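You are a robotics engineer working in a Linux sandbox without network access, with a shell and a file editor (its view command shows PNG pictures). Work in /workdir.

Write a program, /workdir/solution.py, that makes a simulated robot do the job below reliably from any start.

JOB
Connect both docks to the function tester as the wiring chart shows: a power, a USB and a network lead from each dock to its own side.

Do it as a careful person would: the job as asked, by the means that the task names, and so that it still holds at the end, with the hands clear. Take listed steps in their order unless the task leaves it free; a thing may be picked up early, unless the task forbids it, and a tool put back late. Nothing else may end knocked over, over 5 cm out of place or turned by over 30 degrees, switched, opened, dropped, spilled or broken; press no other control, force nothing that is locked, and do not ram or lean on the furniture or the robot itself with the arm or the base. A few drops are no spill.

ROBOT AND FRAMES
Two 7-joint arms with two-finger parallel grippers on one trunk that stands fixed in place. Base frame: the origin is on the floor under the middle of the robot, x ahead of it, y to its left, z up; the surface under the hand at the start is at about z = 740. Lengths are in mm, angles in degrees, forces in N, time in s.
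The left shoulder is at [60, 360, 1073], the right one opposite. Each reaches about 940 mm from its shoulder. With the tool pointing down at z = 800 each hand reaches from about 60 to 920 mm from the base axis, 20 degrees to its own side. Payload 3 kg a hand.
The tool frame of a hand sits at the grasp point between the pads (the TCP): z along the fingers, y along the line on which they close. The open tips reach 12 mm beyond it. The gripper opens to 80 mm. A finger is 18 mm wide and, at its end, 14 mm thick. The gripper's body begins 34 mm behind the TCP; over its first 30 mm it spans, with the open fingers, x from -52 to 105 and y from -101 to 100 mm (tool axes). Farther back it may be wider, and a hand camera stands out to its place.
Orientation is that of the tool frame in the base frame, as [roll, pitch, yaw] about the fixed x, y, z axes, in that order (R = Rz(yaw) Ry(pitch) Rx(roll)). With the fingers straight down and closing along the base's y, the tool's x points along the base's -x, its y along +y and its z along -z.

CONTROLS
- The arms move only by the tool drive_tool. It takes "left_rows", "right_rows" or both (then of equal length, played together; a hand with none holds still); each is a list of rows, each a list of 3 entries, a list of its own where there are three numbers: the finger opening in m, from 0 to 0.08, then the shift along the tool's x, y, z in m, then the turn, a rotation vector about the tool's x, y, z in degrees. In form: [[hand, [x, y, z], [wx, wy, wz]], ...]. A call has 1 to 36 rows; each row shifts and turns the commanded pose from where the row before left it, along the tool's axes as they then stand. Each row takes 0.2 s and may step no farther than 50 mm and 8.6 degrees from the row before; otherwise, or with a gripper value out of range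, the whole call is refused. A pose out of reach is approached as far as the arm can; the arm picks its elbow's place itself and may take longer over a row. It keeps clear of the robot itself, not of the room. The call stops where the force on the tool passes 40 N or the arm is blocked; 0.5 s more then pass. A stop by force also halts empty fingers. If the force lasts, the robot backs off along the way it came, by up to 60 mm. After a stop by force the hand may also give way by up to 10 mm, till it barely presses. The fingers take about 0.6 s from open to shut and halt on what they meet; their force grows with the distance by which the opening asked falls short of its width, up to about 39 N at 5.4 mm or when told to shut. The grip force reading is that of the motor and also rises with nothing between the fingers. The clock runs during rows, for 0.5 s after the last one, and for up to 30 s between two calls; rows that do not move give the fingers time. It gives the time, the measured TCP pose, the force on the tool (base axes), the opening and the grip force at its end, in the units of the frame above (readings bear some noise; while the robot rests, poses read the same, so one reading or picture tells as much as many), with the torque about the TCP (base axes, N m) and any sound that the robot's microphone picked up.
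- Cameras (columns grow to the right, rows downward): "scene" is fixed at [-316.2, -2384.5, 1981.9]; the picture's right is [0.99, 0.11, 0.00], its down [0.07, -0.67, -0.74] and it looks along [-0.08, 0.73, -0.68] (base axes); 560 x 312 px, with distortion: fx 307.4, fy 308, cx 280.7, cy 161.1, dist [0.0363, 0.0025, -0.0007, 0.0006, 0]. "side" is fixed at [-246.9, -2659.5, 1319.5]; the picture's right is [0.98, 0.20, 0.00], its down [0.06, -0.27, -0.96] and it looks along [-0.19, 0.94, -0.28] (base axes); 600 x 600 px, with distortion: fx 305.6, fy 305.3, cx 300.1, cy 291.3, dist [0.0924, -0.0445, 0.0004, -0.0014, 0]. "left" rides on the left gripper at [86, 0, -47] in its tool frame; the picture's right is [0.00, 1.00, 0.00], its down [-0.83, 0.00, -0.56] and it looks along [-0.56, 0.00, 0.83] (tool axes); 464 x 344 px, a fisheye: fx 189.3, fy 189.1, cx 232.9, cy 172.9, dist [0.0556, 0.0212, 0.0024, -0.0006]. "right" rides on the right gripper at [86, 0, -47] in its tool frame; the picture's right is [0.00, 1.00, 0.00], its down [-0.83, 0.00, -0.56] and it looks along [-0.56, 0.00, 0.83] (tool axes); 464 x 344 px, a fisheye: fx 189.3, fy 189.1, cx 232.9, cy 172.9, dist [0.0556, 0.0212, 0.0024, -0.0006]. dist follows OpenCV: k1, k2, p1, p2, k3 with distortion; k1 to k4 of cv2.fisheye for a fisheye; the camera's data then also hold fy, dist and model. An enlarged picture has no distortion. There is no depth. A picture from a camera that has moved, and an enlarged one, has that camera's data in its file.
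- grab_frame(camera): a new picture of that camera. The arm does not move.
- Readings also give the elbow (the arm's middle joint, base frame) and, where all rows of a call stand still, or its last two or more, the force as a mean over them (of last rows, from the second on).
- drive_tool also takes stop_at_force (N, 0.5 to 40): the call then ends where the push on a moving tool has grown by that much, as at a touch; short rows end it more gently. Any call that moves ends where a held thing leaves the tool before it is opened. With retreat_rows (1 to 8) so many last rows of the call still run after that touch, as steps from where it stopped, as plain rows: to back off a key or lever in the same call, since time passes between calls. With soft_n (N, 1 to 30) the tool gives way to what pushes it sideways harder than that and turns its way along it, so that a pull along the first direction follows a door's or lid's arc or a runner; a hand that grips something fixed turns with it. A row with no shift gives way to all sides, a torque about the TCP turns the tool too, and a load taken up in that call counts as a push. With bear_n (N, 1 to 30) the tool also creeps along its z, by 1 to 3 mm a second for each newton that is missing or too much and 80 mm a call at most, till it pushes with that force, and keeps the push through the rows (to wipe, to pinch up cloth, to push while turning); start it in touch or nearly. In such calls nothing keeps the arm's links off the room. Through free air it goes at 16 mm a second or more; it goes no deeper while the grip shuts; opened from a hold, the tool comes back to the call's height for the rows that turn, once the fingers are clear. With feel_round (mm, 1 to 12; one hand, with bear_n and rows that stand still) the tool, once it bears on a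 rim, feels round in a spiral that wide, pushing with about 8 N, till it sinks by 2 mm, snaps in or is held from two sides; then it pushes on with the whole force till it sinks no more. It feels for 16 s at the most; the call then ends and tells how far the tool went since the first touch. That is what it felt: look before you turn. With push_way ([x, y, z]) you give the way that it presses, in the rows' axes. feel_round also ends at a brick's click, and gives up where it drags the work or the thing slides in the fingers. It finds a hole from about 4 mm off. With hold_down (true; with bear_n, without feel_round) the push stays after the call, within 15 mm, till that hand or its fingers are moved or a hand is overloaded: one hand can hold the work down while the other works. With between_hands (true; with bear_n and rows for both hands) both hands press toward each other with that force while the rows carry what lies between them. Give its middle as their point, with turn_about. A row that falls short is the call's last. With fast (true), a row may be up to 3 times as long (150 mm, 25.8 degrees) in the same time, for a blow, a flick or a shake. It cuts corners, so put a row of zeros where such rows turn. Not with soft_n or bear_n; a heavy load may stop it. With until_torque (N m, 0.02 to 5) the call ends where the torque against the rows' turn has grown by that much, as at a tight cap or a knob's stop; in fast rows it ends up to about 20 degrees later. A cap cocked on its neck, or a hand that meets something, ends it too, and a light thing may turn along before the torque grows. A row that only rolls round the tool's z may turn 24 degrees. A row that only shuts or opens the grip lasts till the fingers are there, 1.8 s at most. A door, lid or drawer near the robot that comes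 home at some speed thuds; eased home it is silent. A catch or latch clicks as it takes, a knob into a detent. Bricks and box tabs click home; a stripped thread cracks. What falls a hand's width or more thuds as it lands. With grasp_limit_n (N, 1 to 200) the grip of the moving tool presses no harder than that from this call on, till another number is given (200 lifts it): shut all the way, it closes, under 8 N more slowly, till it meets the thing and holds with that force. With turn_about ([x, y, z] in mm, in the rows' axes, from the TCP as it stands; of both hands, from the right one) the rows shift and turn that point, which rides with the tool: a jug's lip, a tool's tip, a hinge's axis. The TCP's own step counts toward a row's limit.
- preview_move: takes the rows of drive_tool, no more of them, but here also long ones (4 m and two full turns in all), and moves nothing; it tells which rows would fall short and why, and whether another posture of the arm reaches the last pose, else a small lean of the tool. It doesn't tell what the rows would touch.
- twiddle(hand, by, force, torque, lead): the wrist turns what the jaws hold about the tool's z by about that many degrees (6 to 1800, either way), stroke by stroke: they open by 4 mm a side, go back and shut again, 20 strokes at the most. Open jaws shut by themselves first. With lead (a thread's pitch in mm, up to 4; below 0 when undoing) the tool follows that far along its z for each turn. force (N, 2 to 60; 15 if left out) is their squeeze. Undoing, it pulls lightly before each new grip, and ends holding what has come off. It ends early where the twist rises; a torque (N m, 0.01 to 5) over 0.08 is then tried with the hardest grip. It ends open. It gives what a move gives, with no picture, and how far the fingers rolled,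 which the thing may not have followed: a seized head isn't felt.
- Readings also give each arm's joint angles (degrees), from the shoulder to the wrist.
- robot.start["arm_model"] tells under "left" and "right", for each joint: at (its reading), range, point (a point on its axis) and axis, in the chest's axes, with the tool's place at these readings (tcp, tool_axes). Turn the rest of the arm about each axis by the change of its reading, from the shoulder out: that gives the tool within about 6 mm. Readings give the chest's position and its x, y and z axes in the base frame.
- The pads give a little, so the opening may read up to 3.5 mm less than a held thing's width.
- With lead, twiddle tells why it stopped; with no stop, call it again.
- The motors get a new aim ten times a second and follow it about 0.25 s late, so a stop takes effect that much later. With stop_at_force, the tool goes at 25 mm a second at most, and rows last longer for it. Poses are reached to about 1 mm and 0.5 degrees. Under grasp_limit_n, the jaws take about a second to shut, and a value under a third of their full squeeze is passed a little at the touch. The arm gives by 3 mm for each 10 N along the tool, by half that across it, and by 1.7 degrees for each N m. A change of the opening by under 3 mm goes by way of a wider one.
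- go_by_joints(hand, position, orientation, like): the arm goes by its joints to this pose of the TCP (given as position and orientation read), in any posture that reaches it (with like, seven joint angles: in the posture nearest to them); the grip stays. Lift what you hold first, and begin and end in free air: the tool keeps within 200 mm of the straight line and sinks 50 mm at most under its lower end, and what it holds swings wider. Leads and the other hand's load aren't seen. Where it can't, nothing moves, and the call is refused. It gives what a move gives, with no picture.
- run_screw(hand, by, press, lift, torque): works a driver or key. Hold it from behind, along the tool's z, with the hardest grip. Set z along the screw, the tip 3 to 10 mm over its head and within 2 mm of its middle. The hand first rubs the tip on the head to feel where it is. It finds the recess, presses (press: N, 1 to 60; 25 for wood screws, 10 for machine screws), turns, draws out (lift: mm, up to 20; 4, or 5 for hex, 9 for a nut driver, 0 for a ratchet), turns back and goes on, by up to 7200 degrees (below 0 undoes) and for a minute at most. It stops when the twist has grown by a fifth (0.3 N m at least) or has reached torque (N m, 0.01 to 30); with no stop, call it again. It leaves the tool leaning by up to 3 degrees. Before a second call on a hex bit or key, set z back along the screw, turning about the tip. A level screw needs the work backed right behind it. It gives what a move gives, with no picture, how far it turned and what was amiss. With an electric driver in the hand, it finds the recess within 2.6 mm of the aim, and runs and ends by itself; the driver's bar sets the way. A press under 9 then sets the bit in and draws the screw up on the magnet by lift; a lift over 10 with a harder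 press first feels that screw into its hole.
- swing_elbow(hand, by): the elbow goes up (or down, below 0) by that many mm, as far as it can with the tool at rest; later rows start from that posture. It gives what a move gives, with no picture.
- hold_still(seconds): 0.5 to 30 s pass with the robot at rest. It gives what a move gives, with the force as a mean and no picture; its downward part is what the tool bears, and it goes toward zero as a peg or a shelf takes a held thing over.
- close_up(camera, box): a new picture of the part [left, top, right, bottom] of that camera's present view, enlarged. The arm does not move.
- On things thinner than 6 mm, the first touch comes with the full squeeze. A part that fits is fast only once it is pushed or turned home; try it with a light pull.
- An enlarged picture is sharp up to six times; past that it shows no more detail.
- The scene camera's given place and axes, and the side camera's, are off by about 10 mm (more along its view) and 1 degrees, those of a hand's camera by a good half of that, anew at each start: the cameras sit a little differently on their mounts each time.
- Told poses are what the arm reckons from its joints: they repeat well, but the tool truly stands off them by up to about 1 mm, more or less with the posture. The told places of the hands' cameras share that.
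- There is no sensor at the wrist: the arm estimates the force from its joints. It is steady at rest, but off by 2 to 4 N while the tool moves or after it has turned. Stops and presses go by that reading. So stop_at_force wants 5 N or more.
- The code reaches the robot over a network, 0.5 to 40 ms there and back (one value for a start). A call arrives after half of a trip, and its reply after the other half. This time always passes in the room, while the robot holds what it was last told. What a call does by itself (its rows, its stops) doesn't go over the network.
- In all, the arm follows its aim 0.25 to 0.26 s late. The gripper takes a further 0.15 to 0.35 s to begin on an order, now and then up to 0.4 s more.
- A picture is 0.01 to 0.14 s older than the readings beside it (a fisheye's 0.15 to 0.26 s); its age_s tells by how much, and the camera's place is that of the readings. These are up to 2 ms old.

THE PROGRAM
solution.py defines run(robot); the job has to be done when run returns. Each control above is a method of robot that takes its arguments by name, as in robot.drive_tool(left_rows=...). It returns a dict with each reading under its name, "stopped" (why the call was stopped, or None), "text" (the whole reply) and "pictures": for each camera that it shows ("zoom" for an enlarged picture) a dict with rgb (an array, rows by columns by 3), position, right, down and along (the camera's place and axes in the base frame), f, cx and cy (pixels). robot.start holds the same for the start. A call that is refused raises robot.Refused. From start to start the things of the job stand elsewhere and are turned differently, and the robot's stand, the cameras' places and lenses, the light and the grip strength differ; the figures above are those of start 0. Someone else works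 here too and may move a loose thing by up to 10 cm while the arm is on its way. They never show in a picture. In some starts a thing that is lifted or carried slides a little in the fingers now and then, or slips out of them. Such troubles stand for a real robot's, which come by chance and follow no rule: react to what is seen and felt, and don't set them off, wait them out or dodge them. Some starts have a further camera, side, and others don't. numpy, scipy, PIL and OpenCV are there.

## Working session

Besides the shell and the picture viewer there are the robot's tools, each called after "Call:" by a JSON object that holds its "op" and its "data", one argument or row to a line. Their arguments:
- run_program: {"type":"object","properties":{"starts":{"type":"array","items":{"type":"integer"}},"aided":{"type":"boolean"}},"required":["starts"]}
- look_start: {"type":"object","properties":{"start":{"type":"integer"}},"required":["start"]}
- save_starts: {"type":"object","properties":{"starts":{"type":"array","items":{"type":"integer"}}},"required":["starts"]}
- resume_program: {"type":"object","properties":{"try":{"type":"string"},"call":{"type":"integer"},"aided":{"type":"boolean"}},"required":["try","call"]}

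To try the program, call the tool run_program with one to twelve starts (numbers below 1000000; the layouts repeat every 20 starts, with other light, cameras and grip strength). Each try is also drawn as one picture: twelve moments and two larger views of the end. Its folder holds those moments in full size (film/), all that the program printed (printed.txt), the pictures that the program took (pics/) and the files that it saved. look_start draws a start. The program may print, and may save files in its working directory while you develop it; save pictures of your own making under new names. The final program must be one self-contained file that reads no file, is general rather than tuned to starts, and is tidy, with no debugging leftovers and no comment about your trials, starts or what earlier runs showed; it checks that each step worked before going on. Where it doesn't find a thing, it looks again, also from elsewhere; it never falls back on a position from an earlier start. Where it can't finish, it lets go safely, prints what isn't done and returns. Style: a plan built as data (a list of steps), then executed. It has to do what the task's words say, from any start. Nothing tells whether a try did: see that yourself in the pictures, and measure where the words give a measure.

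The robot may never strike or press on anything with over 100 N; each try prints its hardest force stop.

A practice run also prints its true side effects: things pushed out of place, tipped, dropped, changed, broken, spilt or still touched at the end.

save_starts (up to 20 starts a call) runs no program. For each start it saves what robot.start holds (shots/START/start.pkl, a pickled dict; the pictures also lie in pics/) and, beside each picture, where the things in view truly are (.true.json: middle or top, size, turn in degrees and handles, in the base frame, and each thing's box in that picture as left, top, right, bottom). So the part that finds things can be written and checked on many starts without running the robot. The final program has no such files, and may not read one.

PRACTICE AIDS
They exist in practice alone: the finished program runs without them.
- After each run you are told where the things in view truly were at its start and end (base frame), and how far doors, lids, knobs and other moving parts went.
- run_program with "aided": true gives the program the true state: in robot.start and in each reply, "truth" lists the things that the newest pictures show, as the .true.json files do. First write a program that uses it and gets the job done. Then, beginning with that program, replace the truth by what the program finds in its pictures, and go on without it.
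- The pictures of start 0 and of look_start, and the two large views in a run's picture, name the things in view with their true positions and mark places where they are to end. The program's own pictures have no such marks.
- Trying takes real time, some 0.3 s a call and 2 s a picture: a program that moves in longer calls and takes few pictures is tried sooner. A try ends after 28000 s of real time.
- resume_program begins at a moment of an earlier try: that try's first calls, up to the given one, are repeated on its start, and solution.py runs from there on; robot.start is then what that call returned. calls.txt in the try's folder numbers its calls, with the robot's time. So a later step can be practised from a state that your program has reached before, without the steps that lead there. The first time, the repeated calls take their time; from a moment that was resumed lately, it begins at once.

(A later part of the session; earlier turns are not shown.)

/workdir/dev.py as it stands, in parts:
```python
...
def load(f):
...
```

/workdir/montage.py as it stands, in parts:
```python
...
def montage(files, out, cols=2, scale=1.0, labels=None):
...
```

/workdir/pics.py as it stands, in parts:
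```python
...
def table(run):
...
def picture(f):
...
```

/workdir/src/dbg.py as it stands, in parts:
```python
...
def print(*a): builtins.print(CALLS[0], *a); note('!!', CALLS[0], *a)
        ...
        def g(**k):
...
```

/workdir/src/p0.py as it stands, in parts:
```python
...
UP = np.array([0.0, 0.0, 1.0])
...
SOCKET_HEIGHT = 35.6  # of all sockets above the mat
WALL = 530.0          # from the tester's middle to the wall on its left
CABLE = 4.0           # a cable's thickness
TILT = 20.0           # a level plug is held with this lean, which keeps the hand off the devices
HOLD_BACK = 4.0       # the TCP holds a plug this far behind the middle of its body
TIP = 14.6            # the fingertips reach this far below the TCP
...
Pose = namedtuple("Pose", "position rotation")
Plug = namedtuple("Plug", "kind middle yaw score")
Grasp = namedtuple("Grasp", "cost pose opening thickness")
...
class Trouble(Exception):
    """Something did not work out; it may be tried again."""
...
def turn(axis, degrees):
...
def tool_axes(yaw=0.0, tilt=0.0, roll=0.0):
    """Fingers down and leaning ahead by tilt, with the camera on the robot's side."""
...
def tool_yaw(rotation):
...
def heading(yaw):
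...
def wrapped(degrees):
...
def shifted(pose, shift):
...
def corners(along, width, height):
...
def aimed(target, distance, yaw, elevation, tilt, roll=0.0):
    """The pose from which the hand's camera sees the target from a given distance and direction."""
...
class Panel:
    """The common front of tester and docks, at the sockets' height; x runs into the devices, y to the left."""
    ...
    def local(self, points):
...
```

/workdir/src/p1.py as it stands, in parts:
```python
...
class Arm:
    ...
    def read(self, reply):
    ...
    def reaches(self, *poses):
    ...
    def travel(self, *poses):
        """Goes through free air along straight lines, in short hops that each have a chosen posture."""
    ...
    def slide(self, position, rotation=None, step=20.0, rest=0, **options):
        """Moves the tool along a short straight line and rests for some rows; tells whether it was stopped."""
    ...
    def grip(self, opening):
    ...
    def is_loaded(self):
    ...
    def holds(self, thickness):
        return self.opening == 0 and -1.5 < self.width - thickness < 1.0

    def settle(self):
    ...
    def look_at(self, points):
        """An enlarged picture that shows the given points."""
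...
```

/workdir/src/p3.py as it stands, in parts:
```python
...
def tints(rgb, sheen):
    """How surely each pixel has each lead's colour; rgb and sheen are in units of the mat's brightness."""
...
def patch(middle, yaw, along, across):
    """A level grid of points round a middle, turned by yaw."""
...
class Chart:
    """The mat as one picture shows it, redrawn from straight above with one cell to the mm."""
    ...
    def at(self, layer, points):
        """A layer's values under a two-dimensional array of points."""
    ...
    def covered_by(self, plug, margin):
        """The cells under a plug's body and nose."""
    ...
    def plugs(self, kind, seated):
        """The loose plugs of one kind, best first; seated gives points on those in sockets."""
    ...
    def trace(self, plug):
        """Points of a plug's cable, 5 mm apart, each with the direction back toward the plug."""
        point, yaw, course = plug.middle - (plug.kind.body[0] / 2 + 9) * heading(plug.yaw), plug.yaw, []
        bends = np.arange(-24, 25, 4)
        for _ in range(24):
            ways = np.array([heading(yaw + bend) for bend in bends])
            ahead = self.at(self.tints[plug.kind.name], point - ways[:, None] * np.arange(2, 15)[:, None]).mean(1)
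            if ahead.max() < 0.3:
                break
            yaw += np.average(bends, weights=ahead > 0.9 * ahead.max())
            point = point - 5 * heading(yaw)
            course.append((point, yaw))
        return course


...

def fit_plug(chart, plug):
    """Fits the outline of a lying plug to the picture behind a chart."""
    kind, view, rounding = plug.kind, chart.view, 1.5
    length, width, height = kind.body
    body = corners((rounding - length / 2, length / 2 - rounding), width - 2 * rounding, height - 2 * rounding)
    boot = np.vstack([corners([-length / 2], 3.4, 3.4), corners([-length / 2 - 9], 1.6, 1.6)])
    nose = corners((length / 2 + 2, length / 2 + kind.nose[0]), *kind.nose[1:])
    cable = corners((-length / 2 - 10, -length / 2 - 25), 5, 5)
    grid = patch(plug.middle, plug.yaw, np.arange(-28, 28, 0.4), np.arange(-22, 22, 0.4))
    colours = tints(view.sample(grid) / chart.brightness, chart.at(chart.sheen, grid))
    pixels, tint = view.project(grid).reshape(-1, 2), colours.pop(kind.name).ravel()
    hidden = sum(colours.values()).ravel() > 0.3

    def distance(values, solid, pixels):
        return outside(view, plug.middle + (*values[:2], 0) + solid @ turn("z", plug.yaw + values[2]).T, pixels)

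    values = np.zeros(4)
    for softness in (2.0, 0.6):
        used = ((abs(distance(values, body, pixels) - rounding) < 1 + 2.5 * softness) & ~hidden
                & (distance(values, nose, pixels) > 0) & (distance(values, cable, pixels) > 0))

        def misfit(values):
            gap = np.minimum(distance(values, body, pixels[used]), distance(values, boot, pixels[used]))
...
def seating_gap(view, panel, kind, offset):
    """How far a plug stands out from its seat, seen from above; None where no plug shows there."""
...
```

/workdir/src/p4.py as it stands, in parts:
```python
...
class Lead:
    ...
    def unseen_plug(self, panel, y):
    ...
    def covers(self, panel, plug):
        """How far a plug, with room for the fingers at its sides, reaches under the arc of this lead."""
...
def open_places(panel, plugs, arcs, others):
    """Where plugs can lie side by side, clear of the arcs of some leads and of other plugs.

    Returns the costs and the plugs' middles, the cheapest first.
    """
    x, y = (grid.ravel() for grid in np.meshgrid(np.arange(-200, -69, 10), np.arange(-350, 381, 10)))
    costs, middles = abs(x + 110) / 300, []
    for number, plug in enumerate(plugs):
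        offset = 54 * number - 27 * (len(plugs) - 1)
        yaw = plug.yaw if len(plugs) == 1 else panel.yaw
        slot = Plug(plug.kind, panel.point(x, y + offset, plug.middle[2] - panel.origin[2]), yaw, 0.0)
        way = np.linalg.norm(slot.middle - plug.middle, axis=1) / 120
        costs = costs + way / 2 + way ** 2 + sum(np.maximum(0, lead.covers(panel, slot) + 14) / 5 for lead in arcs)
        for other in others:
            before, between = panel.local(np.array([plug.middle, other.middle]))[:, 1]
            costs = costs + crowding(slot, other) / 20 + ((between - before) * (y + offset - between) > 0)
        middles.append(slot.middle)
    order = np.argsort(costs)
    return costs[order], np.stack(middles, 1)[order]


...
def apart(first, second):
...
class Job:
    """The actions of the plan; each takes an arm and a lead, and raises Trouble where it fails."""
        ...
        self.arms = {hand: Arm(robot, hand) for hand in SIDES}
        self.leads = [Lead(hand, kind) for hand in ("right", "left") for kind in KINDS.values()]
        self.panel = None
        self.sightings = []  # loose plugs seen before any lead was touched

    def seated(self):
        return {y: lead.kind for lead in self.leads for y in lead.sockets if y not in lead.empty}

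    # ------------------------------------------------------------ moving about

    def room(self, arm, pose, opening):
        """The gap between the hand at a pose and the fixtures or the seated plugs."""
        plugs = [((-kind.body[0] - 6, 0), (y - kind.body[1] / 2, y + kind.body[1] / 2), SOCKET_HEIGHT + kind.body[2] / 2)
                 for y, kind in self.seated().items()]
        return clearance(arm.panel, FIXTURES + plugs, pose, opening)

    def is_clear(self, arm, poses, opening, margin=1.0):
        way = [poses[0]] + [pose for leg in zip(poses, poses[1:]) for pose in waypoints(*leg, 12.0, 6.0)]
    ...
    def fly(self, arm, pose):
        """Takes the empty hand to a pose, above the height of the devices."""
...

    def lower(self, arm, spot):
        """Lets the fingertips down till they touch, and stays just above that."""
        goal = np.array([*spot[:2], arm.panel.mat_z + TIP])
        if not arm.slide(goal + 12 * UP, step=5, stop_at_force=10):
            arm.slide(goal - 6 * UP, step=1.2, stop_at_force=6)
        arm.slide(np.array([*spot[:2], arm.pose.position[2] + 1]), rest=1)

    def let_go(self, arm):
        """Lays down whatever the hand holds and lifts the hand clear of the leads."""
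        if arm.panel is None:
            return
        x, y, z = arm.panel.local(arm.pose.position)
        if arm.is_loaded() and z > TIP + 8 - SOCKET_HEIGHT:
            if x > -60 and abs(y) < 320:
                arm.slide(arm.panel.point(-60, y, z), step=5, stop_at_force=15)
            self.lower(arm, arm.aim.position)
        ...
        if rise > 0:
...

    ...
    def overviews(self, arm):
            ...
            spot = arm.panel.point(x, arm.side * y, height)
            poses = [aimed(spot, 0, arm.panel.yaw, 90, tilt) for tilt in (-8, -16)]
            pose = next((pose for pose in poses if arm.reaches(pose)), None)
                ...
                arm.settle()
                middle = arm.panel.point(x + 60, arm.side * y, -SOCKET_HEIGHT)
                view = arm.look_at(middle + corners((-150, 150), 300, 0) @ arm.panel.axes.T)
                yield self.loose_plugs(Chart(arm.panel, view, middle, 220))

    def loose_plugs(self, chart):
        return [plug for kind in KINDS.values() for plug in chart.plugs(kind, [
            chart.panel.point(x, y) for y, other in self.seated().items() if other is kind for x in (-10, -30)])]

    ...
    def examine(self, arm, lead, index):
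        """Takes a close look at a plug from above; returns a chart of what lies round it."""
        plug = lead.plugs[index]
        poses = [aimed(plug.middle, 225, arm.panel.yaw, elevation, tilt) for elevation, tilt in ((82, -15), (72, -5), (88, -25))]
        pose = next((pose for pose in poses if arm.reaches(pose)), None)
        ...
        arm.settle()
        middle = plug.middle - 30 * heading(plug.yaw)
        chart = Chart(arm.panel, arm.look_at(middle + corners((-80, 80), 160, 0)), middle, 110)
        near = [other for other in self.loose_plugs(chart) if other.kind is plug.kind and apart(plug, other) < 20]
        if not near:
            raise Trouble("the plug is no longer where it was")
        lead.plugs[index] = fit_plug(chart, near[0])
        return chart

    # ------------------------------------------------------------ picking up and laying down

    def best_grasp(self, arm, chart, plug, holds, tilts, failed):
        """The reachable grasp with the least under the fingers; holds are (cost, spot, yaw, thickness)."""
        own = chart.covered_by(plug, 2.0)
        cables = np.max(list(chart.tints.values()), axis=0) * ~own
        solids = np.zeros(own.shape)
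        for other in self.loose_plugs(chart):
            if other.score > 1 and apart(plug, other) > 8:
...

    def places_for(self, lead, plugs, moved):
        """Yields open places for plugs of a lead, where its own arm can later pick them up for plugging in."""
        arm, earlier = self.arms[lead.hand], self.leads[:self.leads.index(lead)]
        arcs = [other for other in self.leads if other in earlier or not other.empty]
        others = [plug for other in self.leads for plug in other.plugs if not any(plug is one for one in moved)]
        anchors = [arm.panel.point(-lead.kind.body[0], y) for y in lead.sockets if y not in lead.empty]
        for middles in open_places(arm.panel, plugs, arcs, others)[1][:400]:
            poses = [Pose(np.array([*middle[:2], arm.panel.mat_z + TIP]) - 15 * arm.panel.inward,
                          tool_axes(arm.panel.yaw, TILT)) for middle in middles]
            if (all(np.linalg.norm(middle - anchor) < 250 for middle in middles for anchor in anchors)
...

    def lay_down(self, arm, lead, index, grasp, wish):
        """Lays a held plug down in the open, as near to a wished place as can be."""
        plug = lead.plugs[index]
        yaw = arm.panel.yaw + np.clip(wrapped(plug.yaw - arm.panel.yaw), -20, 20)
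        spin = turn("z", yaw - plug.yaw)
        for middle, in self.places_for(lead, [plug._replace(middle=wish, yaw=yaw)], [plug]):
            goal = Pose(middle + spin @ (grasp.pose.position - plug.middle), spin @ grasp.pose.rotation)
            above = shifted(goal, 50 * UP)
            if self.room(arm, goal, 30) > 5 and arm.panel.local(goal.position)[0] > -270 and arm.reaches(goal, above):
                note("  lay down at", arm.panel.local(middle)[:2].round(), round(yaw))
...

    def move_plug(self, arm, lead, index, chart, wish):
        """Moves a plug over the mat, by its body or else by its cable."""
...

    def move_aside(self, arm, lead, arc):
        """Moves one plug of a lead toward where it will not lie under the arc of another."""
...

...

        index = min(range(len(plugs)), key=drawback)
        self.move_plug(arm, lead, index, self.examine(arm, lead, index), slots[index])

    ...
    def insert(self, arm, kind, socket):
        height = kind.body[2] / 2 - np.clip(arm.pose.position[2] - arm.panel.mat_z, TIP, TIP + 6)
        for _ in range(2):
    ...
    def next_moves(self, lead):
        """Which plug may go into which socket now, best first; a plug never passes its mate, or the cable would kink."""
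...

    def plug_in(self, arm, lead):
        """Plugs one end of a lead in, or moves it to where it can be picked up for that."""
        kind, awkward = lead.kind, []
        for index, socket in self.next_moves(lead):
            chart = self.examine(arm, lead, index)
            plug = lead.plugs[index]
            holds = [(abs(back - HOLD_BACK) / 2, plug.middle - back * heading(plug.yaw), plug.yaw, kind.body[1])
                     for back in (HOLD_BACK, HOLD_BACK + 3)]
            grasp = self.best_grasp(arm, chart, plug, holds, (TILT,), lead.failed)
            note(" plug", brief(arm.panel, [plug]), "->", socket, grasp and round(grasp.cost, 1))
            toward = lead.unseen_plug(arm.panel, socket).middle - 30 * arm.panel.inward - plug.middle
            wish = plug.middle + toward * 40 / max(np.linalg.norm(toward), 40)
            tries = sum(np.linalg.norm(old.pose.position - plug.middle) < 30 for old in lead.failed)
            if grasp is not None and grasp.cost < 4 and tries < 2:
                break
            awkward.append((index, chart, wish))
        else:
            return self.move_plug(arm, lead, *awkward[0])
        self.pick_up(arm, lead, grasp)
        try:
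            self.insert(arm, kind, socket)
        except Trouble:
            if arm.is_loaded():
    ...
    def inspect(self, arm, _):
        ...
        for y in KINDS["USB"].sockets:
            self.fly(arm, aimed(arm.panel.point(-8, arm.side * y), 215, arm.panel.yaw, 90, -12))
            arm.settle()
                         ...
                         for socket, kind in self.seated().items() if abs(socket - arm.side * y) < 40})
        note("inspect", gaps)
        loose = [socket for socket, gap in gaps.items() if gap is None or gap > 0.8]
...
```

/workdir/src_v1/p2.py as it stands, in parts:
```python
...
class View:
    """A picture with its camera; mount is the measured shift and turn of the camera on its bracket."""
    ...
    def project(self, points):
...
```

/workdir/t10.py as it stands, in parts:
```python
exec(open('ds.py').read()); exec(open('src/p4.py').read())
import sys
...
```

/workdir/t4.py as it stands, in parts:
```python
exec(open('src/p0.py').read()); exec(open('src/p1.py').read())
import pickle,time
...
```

```bash
cd /workdir && python3 - <<'EOF'
p=open('src/p4.py').read()
def rep(old,new,cnt=1):
    global p
    assert p.count(old)>=1, old
    p=p.replace(old,new)
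def between(a,b,new):
    global p
    i=p.index(a); j=p.index(b,i); p=p[:i]+new+p[j:]

between('    def lower(self','    def let_go','''    def look_from(self, arm, poses, points):
        """An enlarged picture of some points from the first of the poses that the arm reaches, or None."""
        for pose in poses:
            if arm.reaches(pose):
                self.fly(arm, pose)
                arm.settle()
                return arm.look_at(points)
        return None

    def down_at(self, spot):
        """The TCP's place over a spot where the fingertips are just clear of the mat, by both arms' measure."""
        return np.array([*spot[:2], np.mean([arm.panel.mat_z for arm in self.arms.values()]) + TIP + 0.5])

    def lower(self, arm, spot):
        """Lets the fingertips down to the mat, or to just above whatever they meet."""
        goal = self.down_at(spot)
        if (arm.slide(goal + 16 * UP, step=5, stop_at_force=9)
                or arm.slide(goal, step=1.5, rest=1, stop_at_force=6)):
            arm.slide(np.array([*spot[:2], arm.pose.position[2] + 0.7]), rest=1)

''')
rep('''        if arm.panel is None:
            return
        x, y, z''','''        if not all(arm.panel for arm in self.arms.values()):
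            return
        x, y, z''')
between('''            poses = [aimed(spot, 0''','    def loose_plugs','''            middle = arm.panel.point(x + 60, arm.side * y, -SOCKET_HEIGHT)
            view = self.look_from(arm, [aimed(spot, 0, arm.panel.yaw, 90, tilt) for tilt in (-8, -16)],
                                  middle + corners((-150, 150), 300, 0) @ arm.panel.axes.T)
            if view:
                yield self.loose_plugs(Chart(arm.panel, view, middle, 220))

''')
between('''        poses = [aimed(plug.middle, 225''','    # ------------------------------------------------------------ picking up','''        middle = plug.middle - 30 * heading(plug.yaw)
        view = self.look_from(arm, [aimed(plug.middle, 225, arm.panel.yaw, elevation, tilt) for elevation, tilt
                                    in ((82, -15), (72, -5), (88, -25), (65, 5))], middle + corners((-80, 80), 160, 0))
        if view is None:
            raise Trouble("the plug lies out of reach")
        chart = Chart(arm.panel, view, middle, 110)
        alike = sorted((other for other in self.loose_plugs(chart) if other.kind is plug.kind),
                       key=lambda other: apart(plug, other) - 40 * other.score)
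        if not alike or apart(plug, alike[0]) > 20:
            alike.sort(key=lambda other: apart(plug, other))
        if not alike or apart(plug, alike[0]) > 20:
            raise Trouble("the plug is no longer where it was")
        lead.plugs[index] = fit_plug(chart, alike[0], [other for other in alike[1:] if other.score > 0.95])
        return chart

''')
# simpler choice of the plug among its likes
between('''        alike = sorted(''','''        return chart
''','''        alike = [other for other in self.loose_plugs(chart) if other.kind is plug.kind]
        same = min((other for other in alike if apart(plug, other) < 20),
                   key=lambda other: apart(plug, other) - 30 * other.score, default=None)
        if same is None:
            raise Trouble("the plug is no longer where it was")
        lead.plugs[index] = fit_plug(chart, same, [other for other in alike if other is not same and other.score > 0.95])
''')
between('    def best_grasp','    def places_for','''    def hindrances(self, chart, plug, course):
        """Maps of what a finger lands on at what cost, and of the cables that do not belong to a plug."""
        body = chart.covered_by(plug, 2.0)
        cables = np.max(list(chart.tints.values()), axis=0) * ~body
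        under = 6 * cables + 60 * chart.covered_by(plug, 0.0)
        for other in self.loose_plugs(chart):
            if other.score > 1 and apart(plug, other) > 8:
                under += 60 * chart.covered_by(other, 1.0)
        for point, _ in course:
            cables[np.linalg.norm((chart.points - point)[..., :2], axis=-1) < 6] = 0
        for y, kind in self.seated().items():  # near its socket a cable hangs in the air; a finger would unplug it
            hanging = chart.tints[kind.name] * cables * (np.hypot(chart.x + 30, chart.y - y) < 55)
            under += 200 * cv2.dilate(np.float32(hanging > 0.6), np.ones((5, 5)))
        return under, cables

    def best_grasp(self, arm, lead, chart, plug, for_plugging):
        """The reachable grasp with the least in the way of the fingers, or None."""
        course, width = chart.trace(plug), plug.kind.body[1]
        under, foreign = self.hindrances(chart, plug, course)
        holds = [(abs(back - HOLD_BACK) / 2, plug.middle - back * heading(plug.yaw), plug.yaw, width)
                 for back in (HOLD_BACK, HOLD_BACK + 3)]
        swings, tilts = (0, 8, 16, 24), (TILT,)
        if not for_plugging:
            misses = sum(old.thickness != CABLE for old in lead.failed)
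            holds = [(misses + extra, holds[0][1], plug.yaw + 180 * extra, width) for extra in (0, 1)]
            holds += [(2 + number / 8, point, yaw, CABLE) for number, (point, yaw) in enumerate(course) if number % 2
                      and all(arc.covers(self.panel, Plug(plug.kind, point, yaw, 0)) < 0 for arc in self.connected())]
            swings, tilts = (0, 12, 24, 36, 48, 60), (10, 20, 0, -10)
        grasps = []
        for (cost, spot, yaw, thickness), swing, slack in product(holds, np.union1d(swings, np.negative(swings)), (12, 8, 4.5)):
            opening = slack + (thickness + 18 * np.sin(np.radians(abs(swing)))) / np.cos(np.radians(swing))

            def share(layer, inner, outer):
                across = np.linspace(inner, outer, 10)
                return chart.at(layer, patch(spot, yaw + swing, np.arange(-9, 14), np.r_[across, -across])).mean()

            cost += (abs(swing) / 16 + (12 - slack) / 15 + share(under, opening / 2, opening / 2 + 16)
                     + (80 * share(foreign, 1, opening / 2) if thickness == CABLE else
                        12 * share(foreign, thickness / 2 + 2, opening / 2)))
            for tilt in tilts if opening < 75 else ():
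                pose = Pose(self.down_at(spot), tool_axes(yaw + swing, tilt))
                again = sum(np.linalg.norm(pose.position - old.pose.position) < 6 and abs(old.opening - opening) < 2
                            for old in lead.failed)
                grasps.append(Grasp(cost + abs(tilt - tilts[0]) / 20 + again, pose, opening, thickness))
        for grasp in sorted(grasps, key=lambda grasp: grasp.cost):
            above = shifted(grasp.pose, 55 * UP)
            if grasp.cost > (4 if for_plugging else 7 + lead.handled / 2):
                break
            if (self.room(arm, grasp.pose, grasp.opening) > 2.5
                    and self.is_clear(arm, [grasp.pose, above], grasp.opening, 2.5)
                    and self.is_clear(arm, [above, shifted(above, 80 * UP)], grasp.opening, 5)
                    and arm.reaches(grasp.pose, above)):
                return grasp
        return None

    def pick_up(self, arm, lead, index, grasp):
        lead.failed.append(grasp)
        arm.grip(grasp.opening)
        self.fly(arm, shifted(grasp.pose, 55 * UP))
        self.lower(arm, grasp.pose.position)
        arm.grip(0.0)
        note("  grasp: cost %.1f open %.0f yaw %.0f z %.1f width %.1f" % (grasp.cost, grasp.opening, tool_yaw(grasp.pose.rotation), arm.pose.position[2] - grasp.pose.position[2], arm.width))
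        if not arm.holds(grasp.thickness):
            raise Trouble("the fingers shut to %.1f mm instead of %.0f mm" % (arm.width, grasp.thickness))
        plug = lead.plugs[index]
        swing = wrapped(2 * (tool_yaw(grasp.pose.rotation) - plug.yaw)) / 2  # the shutting jaws have turned it
        middle = grasp.pose.position + turn("z", swing) @ (plug.middle - grasp.pose.position)
        lead.plugs[index] = plug._replace(middle=middle, yaw=plug.yaw + swing)

    def carry(self, arm, goal):
        """Lifts what the hand holds and takes it to a pose, by a way that keeps the hand off the devices."""
        start = arm.aim
        for rise, retreat in ((55, 0), (85, 0), (55, 40), (85, 60), (130, 0), (130, 80)):
            lifted = shifted(start, max(self.down_at(start.position)[2] + rise - start.position[2], 0) * UP)
            turned = Pose(lifted.position - retreat * arm.panel.inward, goal.rotation)
            over = shifted(goal, (lifted.position[2] - goal.position[2]) * UP)
            way = [lifted] + [turned] * (retreat > 0) + [over] * (rise > 100) + [goal]
            if self.is_clear(arm, way, arm.width, 9) and arm.reaches(*way):
                break
        else:
            raise Trouble("there is no clear way to carry the plug")
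        if arm.slide(lifted.position, step=5, stop_at_force=10):
            raise Trouble("the lead is caught")
        arm.travel(*way[1:])
        if not arm.is_loaded():
            raise Trouble("the lead slipped from the fingers")

''')
rep('''        arcs = [other for other in self.leads if other in earlier or not other.empty]
''','''        arcs = set(earlier + self.connected())
''')
rep('''    # ------------------------------------------------------------ moving about
''','''    def connected(self):
        return [lead for lead in self.leads if not lead.empty]

    # ------------------------------------------------------------ moving about
''')
rep('''            poses = [Pose(np.array([*middle[:2], arm.panel.mat_z + TIP]) - 15 * arm.panel.inward,
                          tool_axes(arm.panel.yaw, TILT)) for middle in middles]''','''            poses = [Pose(self.down_at(middle - 10 * arm.panel.inward), tool_axes(arm.panel.yaw, TILT)) for middle in middles]''')
rep('np.arange(-200, -69, 10)','np.arange(-200, -49, 10)')
rep('''        yaw = arm.panel.yaw + np.clip(wrapped(plug.yaw - arm.panel.yaw), -20, 20)
''','''        askew = wrapped(plug.yaw - arm.panel.yaw)
        yaw = plug.yaw - np.sign(askew) * np.clip(abs(askew) - 20, 0, 80)
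''')
rep("above = shifted(goal, 50 * UP)","above = shifted(goal, 55 * UP)")
rep("if self.room(arm, goal, 30) > 5 and","if self.room(arm, goal, 30) > 10 and")
between('    def move_plug','    def move_aside','''    def move_plug(self, arm, lead, choices):
        """Moves a plug over the mat, by its body or else by its cable; choices are (index, chart, wished place)."""
        grasps = [(self.best_grasp(arm, lead, chart, lead.plugs[index], False), index, wish) for index, chart, wish in choices]
        grasp, index, wish = min(grasps, key=lambda choice: choice[0].cost if choice[0] else np.inf)
        if grasp is None:
            raise Trouble("the %s cannot be gripped safely" % lead)
        x, y, _ = arm.panel.local(lead.plugs[index].middle)
        note("  move", lead, brief(arm.panel, [lead.plugs[index]]), "by", grasp.thickness, "at", np.linalg.norm((grasp.pose.position - lead.plugs[index].middle)[:2]).round())
        self.pick_up(arm, lead, index, grasp)
        if grasp.thickness == CABLE and x > -60 and abs(y) < 280:  # out from under the sockets
            arm.slide(arm.aim.position - 25 * arm.panel.inward + 8 * UP, step=5, stop_at_force=8)
        self.lay_down(arm, lead, index, grasp, wish)
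        lead.failed.clear()

''')
rep("        self.move_plug(arm, lead, index, self.examine(arm, lead, index), slots[index])","        self.move_plug(arm, lead, [(index, self.examine(arm, lead, index), slots[index])])")
rep('''        height = kind.body[2] / 2 - np.clip(arm.pose.position[2] - arm.panel.mat_z, TIP, TIP + 6)''',
    '''        height = kind.body[2] / 2 - min(arm.pose.position[2] - arm.panel.mat_z, TIP + 6)''')
between('    def plug_in','        try:\n            self.insert','''    def plug_in(self, arm, lead):
        """Plugs one end of a lead in, or moves it to where it can be picked up for that."""
        kind, awkward = lead.kind, []
        for index, socket in self.next_moves(lead):
            chart = self.examine(arm, lead, index)
            plug = lead.plugs[index]
            toward = lead.unseen_plug(arm.panel, socket).middle - 30 * arm.panel.inward - plug.middle
            wish = plug.middle + toward * 40 / max(np.linalg.norm(toward), 40)
            tries = sum(np.linalg.norm(old.pose.position - plug.middle) < 30 for old in lead.failed)
            grasp = self.best_grasp(arm, lead, chart, plug, True) if tries < 2 else None
            note(" plug", brief(arm.panel, [plug]), "->", socket, grasp and round(grasp.cost, 1))
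            if grasp:
                break
            awkward.append((index, chart, wish))
        else:
            return self.move_plug(arm, lead, awkward)
        self.pick_up(arm, lead, index, grasp)
''')
between('''            self.fly(arm, aimed(arm.panel.point(-8''','        note("inspect"','''            middle = arm.panel.point(-8, arm.side * y)
            view = self.look_from(arm, [aimed(middle, 205, arm.panel.yaw, elevation, tilt) for elevation, tilt
                                        in ((90, -12), (90, 0), (86, 4), (84, 8))],
                                  middle + corners((-80, 10), 110, 0) @ arm.panel.axes.T)
            if view is None:
                raise Trouble("the sockets cannot be seen from above")
            gaps.update({socket: seating_gap(view, arm.panel, kind, socket)
                         for socket, kind in self.seated().items() if abs(socket - arm.side * y) < 40})
''')
open('src/p4.py','w').write(p)

p=open('src/p3.py').read()
rep('''def fit_plug(chart, plug):
    """Fits the outline of a lying plug to the picture behind a chart."""''','''def fit_plug(chart, plug, alike):
    """Fits the outline of a lying plug to the picture behind a chart; alike are other plugs of its colour."""''')
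rep('''    hidden = sum(colours.values()).ravel() > 0.3
''','''    hidden = sum(colours.values()).ravel() > 0.3
    for other in alike:
        hidden |= chart.at(chart.covered_by(other, 2.0), grid).ravel() > 0.5
''')
rep("for _ in range(24):\n            ways","for _ in range(21):\n            ways")
open('src/p3.py','w').write(p)
p=open('src/p1.py').read()
rep("-1.5 < self.width - thickness < 1.0","(-2.5 if thickness == CABLE else -1.5) < self.width - thickness < 1.0")
open('src/p1.py','w').write(p)
EOF
sh build.sh; cat > t16.py <<'EOF'
import pickle,time,sys
for f in ('p0','p1','p2','p3','p4'): exec(open(f'src/{f}.py').read())
np.set_printoptions(precision=2, suppress=True, linewidth=200)
def note_reply(*a): pass
def note(*a): print(*a)
def brief(panel, plugs): return ' '.join('(%.0f,%.0f %.0f° %.2f)' % (*panel.local(p.middle)[:2], wrapped(p.yaw), p.score) for p in plugs)
from pics import table, picture
from montage import montage
import glob,re
def show(im): return np.nan_to_num(im).clip(0,255).astype(np.uint8)[:,:,::-1].copy()
def setup(run):
    class R: start=pickle.load(open('shots/0/start.pkl','rb'))
    job=Job(R)
    cal=[np.array(re.search(r'\[(.*)\]',l).group(1).split(),float) for l in open(glob.glob('runs/%s*'%run)[0]+'/log.txt') if l.startswith('calibrated')]
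    for a,c in zip(job.arms.values(),cal):
        a.mount=c[:6]; a.panel=job.panel=Panel(*c[6:]); a.chain.elbow_room=c[7]+WALL-125 if a.side>0 else 520
    return job,table(run)
def case(run,call,hand,name,xy,done):
    job,T=setup(run); arm=job.arms[hand]
    for l in job.leads:
        if l.hand[0]+l.kind.name[0] in done: l.empty=[]
    lead=[l for l in job.leads if l.hand==hand and l.kind.name==name][0]
    view=View(picture(T[call]),arm.mount); job.look_from=lambda *a: view
    lead.plugs=[Plug(lead.kind,arm.panel.point(*xy[:2],-30),xy[2],1)]
    chart=job.examine(arm,lead,0); plug=lead.plugs[0]
    im=show(view.rgb); print(run,call,brief(arm.panel,[plug]))
    for p,_ in chart.trace(plug): cv2.circle(im,tuple(int(v) for v in view.project(p)),2,(255,0,255),-1)
    for fp,col in ((True,(0,255,0)),(False,(255,128,0))):
        t0=time.time(); g=job.best_grasp(arm,lead,chart,plug,fp)
        print('   ',fp,g and (round(g.cost,1),round(g.opening),g.thickness,round(tool_yaw(g.pose.rotation))),'%.1fs'%(time.time()-t0))
        if g:
            for s in (1,-1):
                q=g.pose.position-10*UP+np.array([(x,s*(g.opening/2+y),0) for x,y in ((-9,0),(9,0),(9,14),(-9,14))])@turn('z',tool_yaw(g.pose.rotation)).T
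                cv2.polylines(im,[view.project(q).astype(np.int32)],True,col,1)
    return im
if __name__=='__main__':
    ims=[case('017_start14',447,'left','power',(-57,35,73),'rp rU rn'),
         case('017_start14',286,'right','network',(50,-323,-32),'rp rU'),
         case('017_start3',601,'left','network',(-178,111,6),'rp rU rn lp lU'),
         case('017_start3',604,'left','network',(-167,92,18),'rp rU rn lp lU'),
         case('017_start3',349,'right','network',(-26,-270,-37),'rp rU'),
         case('016',741,'left','network',(-134,123,23),'rp rU rn lp lU')]
    montage(ims,'v/a.png',3,0.9)
EOF
python3 t16.py
```

```text
017_start14 447 (-57,35 73° 0.98)
    True None 0.7s
    False (np.float64(5.8), 38, 4.0, 25) 0.9s
017_start14 286 (50,-323 -32° 0.99)
    True None 1.1s
    False (np.float64(5.0), 54, 15.0, 100) 1.4s
017_start3 601 (-176,109 4° 0.99)
    True None 1.1s
    False (np.float64(2.4), 16, 4.0, 4) 1.2s
017_start3 604 (-167,93 19° 0.98)
    True None 0.9s
    False (np.float64(2.5), 16, 4.0, 21) 1.1s
017_start3 349 (-26,-270 -37° 0.99)
    True (np.float64(2.0), 29, 15.0, -13) 0.5s
    False (np.float64(2.5), 29, 15.0, -13) 0.6s
016 741 (-134,123 23° 0.99)
    True (np.float64(2.6), 20, 15.0, 23) 0.5s
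    False (np.float64(2.6), 20, 15.0, 23) 0.5s
```

View /workdir/v/a.png

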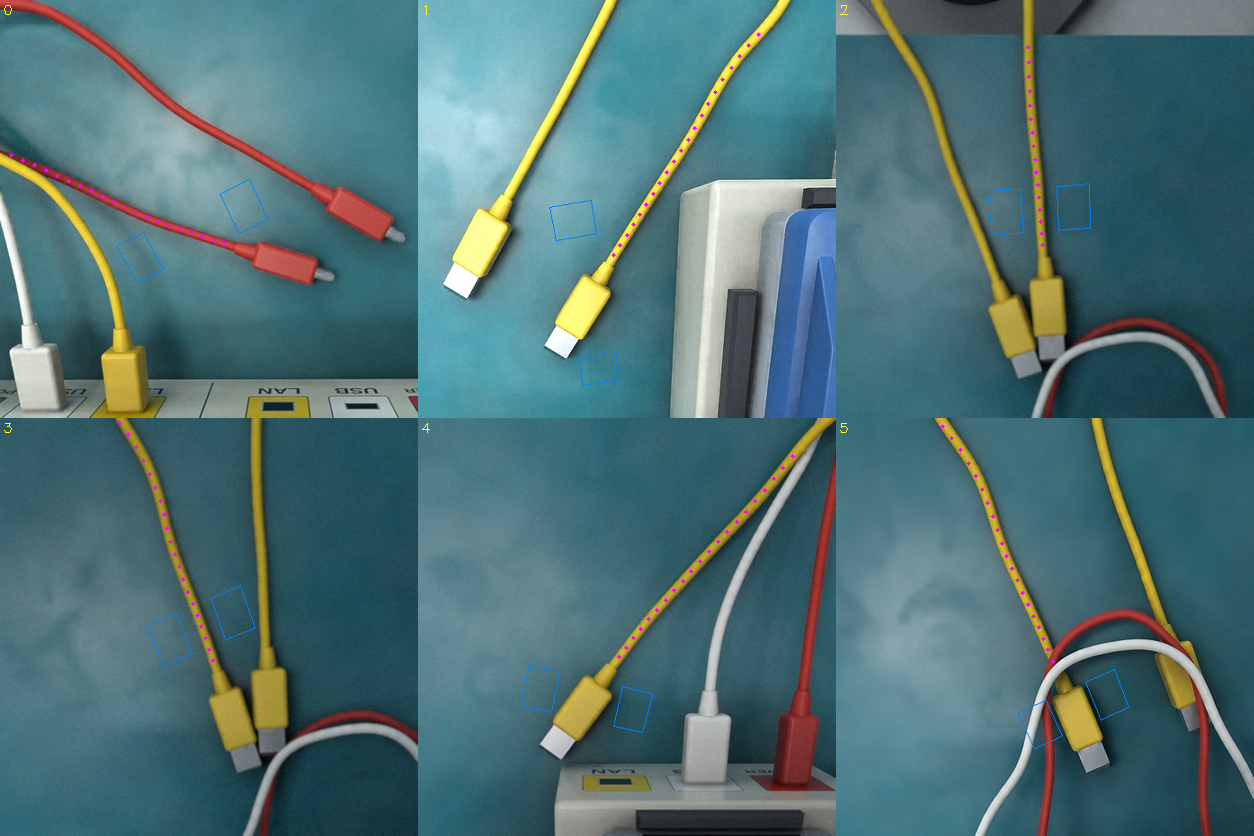

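```bash
cd /workdir && cat build.sh && wc -l src/*.py solution.py && cat src/p0.py src/p1.py
```

```text
cd /workdir/src; cat p0.py p1.py p2.py p3.py p4.py dbg.py > ../solution.py; python3 -m py_compile ../solution.py
    23 src/dbg.py
   134 src/p0.py
   161 src/p1.py
   116 src/p2.py
   187 src/p3.py
   631 src/p4.py
    67 src/x_phys.py
    31 src/x_survey.py
    71 src/x_tol.py
    65 src/x_tray.py
  1252 solution.py
  2738 total
"""Wires both docks to the function tester: a power, a USB and a network lead for each side.

Each arm measures the sockets and its own camera, picks the plugs from the mat one by one, pushes each
home till it snaps, and inspects its work. Lengths are in mm, angles in degrees and forces in N.
"""
from collections import namedtuple
from itertools import combinations, permutations, product

import cv2
import numpy as np
from scipy.optimize import least_squares, linear_sum_assignment
from scipy.spatial.transform import Rotation

UP = np.array([0.0, 0.0, 1.0])
CAMERA = np.array([86.0, 0.0, -47.0])  # a hand camera's place in the tool frame
BENCH_Z = 740.0       # rough height of the bench, to begin the search with
SOCKET_HEIGHT = 35.6  # of all sockets above the mat
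WALL = 530.0          # from the tester's middle to the wall on its left
CABLE = 4.0           # a cable's thickness
TILT = 20.0           # a level plug is held with this lean, which keeps the hand off the devices
HOLD_BACK = 4.0       # the TCP holds a plug this far behind the middle of its body
TIP = 14.6            # the fingertips reach this far below the TCP
SURE = 1.05           # a plug's outline that scores higher is no chance likeness
SIDES = {"left": 1, "right": -1}

# body, nose: length, width, height; hole: half width, half height;
# sockets: distance from the tester's middle to its own socket and to the dock's, as the chart pairs them;
# sag: how far the connected lead reaches out from the panel.
Kind = namedtuple("Kind", "name body nose hole sockets sag")
KINDS = {kind.name: kind for kind in (
    Kind("power", (28.0, 12.0, 12.0), (9.0, 5.5, 5.5), (3.0, 3.0), (104.0, 184.0), 175.0),
    Kind("USB", (28.0, 17.0, 9.0), (9.0, 12.0, 4.5), (6.3, 2.6), (68.0, 220.0), 160.0),
    Kind("network", (26.0, 15.0, 14.0), (13.0, 11.7, 8.0), (6.2, 4.4), (32.0, 256.0), 135.0))}

Pose = namedtuple("Pose", "position rotation")
Plug = namedtuple("Plug", "kind middle yaw score")
Grasp = namedtuple("Grasp", "cost pose opening thickness")
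Step = namedtuple("Step", "action hand lead tries")


class Trouble(Exception):
    """Something did not work out; it may be tried again."""


# ---------------------------------------------------------------- geometry

def turn(axis, degrees):
    return cv2.Rodrigues(np.radians(float(degrees)) * np.eye(3)["xyz".index(axis)])[0]


def tool_axes(yaw=0.0, tilt=0.0, roll=0.0):
    """Fingers down and leaning ahead by tilt, with the camera on the robot's side."""
    return turn("z", yaw) @ turn("x", roll) @ turn("y", -tilt) @ np.diag([-1.0, 1.0, -1.0])


def tool_yaw(rotation):
    return np.degrees(np.arctan2(-rotation[0, 1], rotation[1, 1]))


def heading(yaw):
    return np.array([np.cos(np.radians(yaw)), np.sin(np.radians(yaw)), 0.0])


def wrapped(degrees):
    return (degrees + 180.0) % 360.0 - 180.0


def shifted(pose, shift):
    return Pose(pose.position + shift, pose.rotation)


def corners(along, width, height):
    return np.array(list(product(along, (-width / 2, width / 2), (-height / 2, height / 2))))


def waypoints(start, end, longest, widest):
    """Evenly spaced poses on the straight way between two poses, the first one left out."""
    shift = end.position - start.position
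    spin = Rotation.from_matrix(start.rotation.T @ end.rotation).as_rotvec()
    count = int(max(np.linalg.norm(shift) / longest, np.degrees(np.linalg.norm(spin)) / widest)) + 1
    return [Pose(start.position + shift * k / count, start.rotation @ cv2.Rodrigues(spin * k / count)[0])
            for k in range(1, count + 1)]


def aimed(target, distance, yaw, elevation, tilt, roll=0.0):
    """The pose from which the hand's camera sees the target from a given distance and direction."""
    rotation = tool_axes(yaw, tilt, roll)
    sight = np.cos(np.radians(elevation)) * heading(yaw) - np.sin(np.radians(elevation)) * UP
    return Pose(target - distance * sight - rotation @ CAMERA, rotation)


class Panel:
    """The common front of tester and docks, at the sockets' height; x runs into the devices, y to the left."""

    def __init__(self, x, y, z, yaw):
        self.yaw = yaw
        self.origin = np.array([x, y, z])
        self.axes = turn("z", yaw)
        self.inward = self.axes[:, 0]
        self.mat_z = z - SOCKET_HEIGHT

    def point(self, x, y, z=0.0):
        return self.origin + np.stack(np.broadcast_arrays(x, y, z), -1) @ self.axes.T

    def local(self, points):
        return (points - self.origin) @ self.axes


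# Boxes in the panel's frame (x range, y range, height above the mat): tester, wall, tray, docks and terminals.
FIXTURES = [((0, 110), (-129, 129), 84), ((-900, 400), (WALL, 900), 900), ((-255, 400), (-900, -432), 36)] + [
    (x, sorted((side * inner, side * outer)), top) for side in (1, -1)
    for x, inner, outer, top in (((0, 219), 160, 280, 60), ((12, 219), 170, 270, 100), ((25, 219), 165, 275, 116))]

# Points on the gripper's body and its camera, in the tool frame.
HAND = [(side * x, y, z) for side in (1, -1) for x, z in ((17, -34), (25, -46), (31, -64), (31, -95))
        for y in range(-100, 101, 10)] + [
    (x, side * y, z) for side in (1, 0, -1)
    for x, y, z in ((-52, 16, -47), (-52, 16, -65), (-52, 16, -82), (95, 10, -50), (109, 10, -70), (76, 10, -63))]


def on_mat(x, y):
    return (x > -280) & (y > -418) & (y < WALL - 5) & ((x < -2) | (abs(y) > 283))


def clearance(panel, boxes, pose, opening):
    """The gap between the hand at a pose and the nearest of the boxes."""
    fingers = [(x, side * (opening / 2 + y), z) for x in (-9, 9) for side in (1, -1)
               for y, z in ((0, 10), (7, 10), (14, 10), (0, 0), (15, 0), (0, -12), (19, -12), (26, -34))]
    points = panel.local(pose.position + np.array(HAND + fingers) @ pose.rotation.T) + SOCKET_HEIGHT * UP
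    low = np.array([(x[0], y[0], -50) for x, y, _ in boxes])[:, None]
    high = np.array([(x[1], y[1], top) for x, y, top in boxes])[:, None]
    beyond = np.maximum(low - points, points - high)
    return (np.linalg.norm(np.maximum(beyond, 0), axis=-1) + np.minimum(beyond.max(-1), 0)).min()


# ---------------------------------------------------------------- arms

class Chain:
    """An arm's kinematics, for choosing a posture that is clear of the joints' limits and of the wall."""

    def __init__(self, start, hand, side):
        model = start["arm_model"][hand]
        self.side = side
        self.home = np.array(model["at"])
        self.low, self.high = np.array(model["range"]).T
        self.points = np.array(model["point"]) + start["chest position"]
        self.axes = np.array(model["axis"]) / np.linalg.norm(model["axis"], axis=1)[:, None]
        self.tcp = np.array(model["tcp"]) + start["chest position"]
        self.tool = np.array(model["tool_axes"]).T
        self.elbow_room = 400.0

    def forward(self, angles):
        turns = Rotation.from_rotvec(self.axes * (angles - self.home)[:, None], degrees=True).as_matrix()
        rotation, shift, joints = np.eye(3), np.zeros(3), []
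        for point, step in zip(self.points, turns):
            joints.append(rotation @ point + shift)
            shift = shift + rotation @ (point - step @ point)
            rotation = rotation @ step
        outward = self.side * np.array(joints)[2:5, 1] - self.elbow_room
        return rotation @ self.tcp + shift, rotation @ self.tool, outward

    def posture(self, pose):
        """Joint angles with the elbow turned inward and the wrist flat, or None where there are none."""
        def misfit(angles):
            tcp, axes, outward = self.forward(angles)
            room = np.minimum(angles - self.low, self.high - angles)
            return np.concatenate([tcp - pose.position, 300 * cv2.Rodrigues(axes @ pose.rotation.T)[0].ravel(),
                                   np.logaddexp(0, outward / 20 + 1), np.logaddexp(0, 3 - room / 3),
                                   [0.015 * angles[4], 0.006 * angles[2]]])

        offset = pose.position - self.points[0]
        bearing = -self.side * np.degrees(np.arctan2(offset[1], offset[0]))
        angles = np.array([bearing + 15, 25, -15, 135, 0, 15, bearing + self.side * tool_yaw(pose.rotation)])
        for attempt in range(40):
            errors = misfit(angles)
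            slopes = np.stack([misfit(angles + nudge) - errors for nudge in 0.01 * np.eye(7)], 1) / 0.01
            step = -np.linalg.solve(slopes.T @ slopes + 1e-4 * 1.25 ** attempt * np.eye(7), slopes.T @ errors)
            angles = angles + step / max(1.0, abs(step).max() / 15)
            if abs(step).max() < 0.3:
                break
        reached = np.linalg.norm(misfit(angles)[:6]) < 1.5 and self.forward(angles)[2].max() < 0
        inside = (angles > self.low + 3).all() and (angles < self.high - 3).all()
        plain = angles[1] > -70 and abs(angles[2]) < 85 and abs(angles[4]) < 80
        return angles if reached and inside and plain else None


class Arm:
    """One arm with its gripper and its hand camera."""

    def __init__(self, robot, hand):
        self.robot, self.hand = robot, hand
        self.side = SIDES[hand]
        self.chain = Chain(robot.start, hand, self.side)
        self.panel, self.mount = None, np.zeros(6)
        self.opening, self.snaps = 80.0, 0
        self.read(robot.start)
        self.aim = self.pose
        self.lens = (robot.start["pictures"][hand], self.pose)

    def read(self, reply):
        rotation = Rotation.from_euler("xyz", reply[self.hand + "_orientation"], degrees=True).as_matrix()
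        self.pose = Pose(np.array(reply[self.hand + "_position"], float), rotation)
        self.force = np.array(reply[self.hand + "_contact_force"], float)
        self.width = reply[self.hand + "_width"]
        self.angles = np.array(reply[self.hand + "_joint angles"], float)
        self.snaps += "snap" in str(reply.get("heard"))
        note_reply(self, reply)
        return reply["stopped"]

    def call(self, control, **arguments):
        """Runs a control that moves the arm; tells whether it was stopped."""
        try:
            stopped = self.read(getattr(self.robot, control)(**arguments))
        except self.robot.Refused as refusal:
            self.aim = self.pose
            raise Trouble("a move was refused: %s" % refusal)
        if stopped or np.linalg.norm(self.pose.position - self.aim.position) > 10:
            self.aim = self.pose
        return bool(stopped)

    def reaches(self, *poses):
        return all(self.chain.posture(pose) is not None for pose in poses)

    def travel(self, *poses):
        """Goes through free air along straight lines, in short hops that each have a chosen posture."""
        if not self.reaches(poses[-1]):
            raise Trouble("the %s arm cannot reach there" % self.hand)
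        legs = zip((self.aim,) + poses, poses)
        for hop in [hop for start, end in legs for hop in waypoints(start, end, 130.0, 30.0)]:
            for lean in (0, 8, 16, 26):
                goal = Pose(hop.position, hop.rotation @ turn("y", lean))
                posture = self.chain.posture(goal)
                if posture is not None:
                    self.hop(goal, posture)
                    break

    def hop(self, goal, posture):
        count = int(abs(posture - self.angles).max() / 35) + 1
        start, before = self.aim, self.angles
        spin = cv2.Rodrigues(start.rotation.T @ goal.rotation)[0]
        for share in np.arange(1, count + 1) / count:
            self.aim = Pose(start.position + share * (goal.position - start.position),
                            start.rotation @ cv2.Rodrigues(share * spin)[0])
            orientation = Rotation.from_matrix(self.aim.rotation).as_euler("xyz", degrees=True)
            if self.call("go_by_joints", hand=self.hand, position=self.aim.position.tolist(),
                         orientation=orientation.tolist(), like=(before + share * (posture - before)).tolist()):
                raise Trouble("the %s arm met something on its way" % self.hand)

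    def slide(self, position, rotation=None, step=20.0, rest=0, **options):
        """Moves the tool along a short straight line and rests for some rows; tells whether it was stopped."""
        goal = Pose(position, self.aim.rotation if rotation is None else rotation)
        step = max(step, np.linalg.norm(position - self.aim.position) / 33)
        return self.drive(waypoints(self.aim, goal, step, 3.0) + [goal] * rest, **options)

    def drive(self, poses, **options):
        rows = [[self.opening / 1000, (start.rotation.T @ (end.position - start.position) / 1000).round(7).tolist(),
                 Rotation.from_matrix(start.rotation.T @ end.rotation).as_rotvec(degrees=True).round(4).tolist()]
                for start, end in zip([self.aim] + poses, poses)]
        self.aim = poses[-1]
        return self.call("drive_tool", **{self.hand + "_rows": rows}, **options)

    def bear(self, way, force, **options):
        """Creeps along a direction of the base frame till the tool pushes with that force."""
        self.drive([self.aim] * 8, bear_n=force, push_way=(self.pose.rotation.T @ way).tolist(), **options)
        self.aim = self.pose

    def grip(self, opening):
        self.opening = opening
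        self.drive([self.aim] * 2)

    def is_loaded(self):
        return self.opening == 0 and self.width > 2

    def holds(self, thickness):
        return self.opening == 0 and (-2.5 if thickness == CABLE else -1.5) < self.width - thickness < 1.0

    def settle(self):
        self.call("hold_still", seconds=0.5)

    def look(self):
        return View(self.robot.grab_frame(camera=self.hand)["pictures"][self.hand], self.mount)

    def look_at(self, points):
        """An enlarged picture that shows the given points."""
        picture, pose = self.lens
        moved = self.pose.rotation @ pose.rotation.T
        camera = dict(picture, position=self.pose.position + moved @ (picture["position"] - pose.position))
        camera.update({name: moved @ picture[name] for name in ("right", "down", "along")})
        pixels = View(camera, self.mount).project(points)
        size = np.array(picture["rgb"].shape[1::-1])
        low = np.clip(pixels.min(0), (60, 20), size - (80, 40))
        high = np.clip(pixels.max(0), low + 12, size - (60, 20))
        box = [int(value) for value in (*low, *(high + 1))]
        return View(self.robot.close_up(camera=self.hand, box=box)["pictures"]["zoom"], self.mount)
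```

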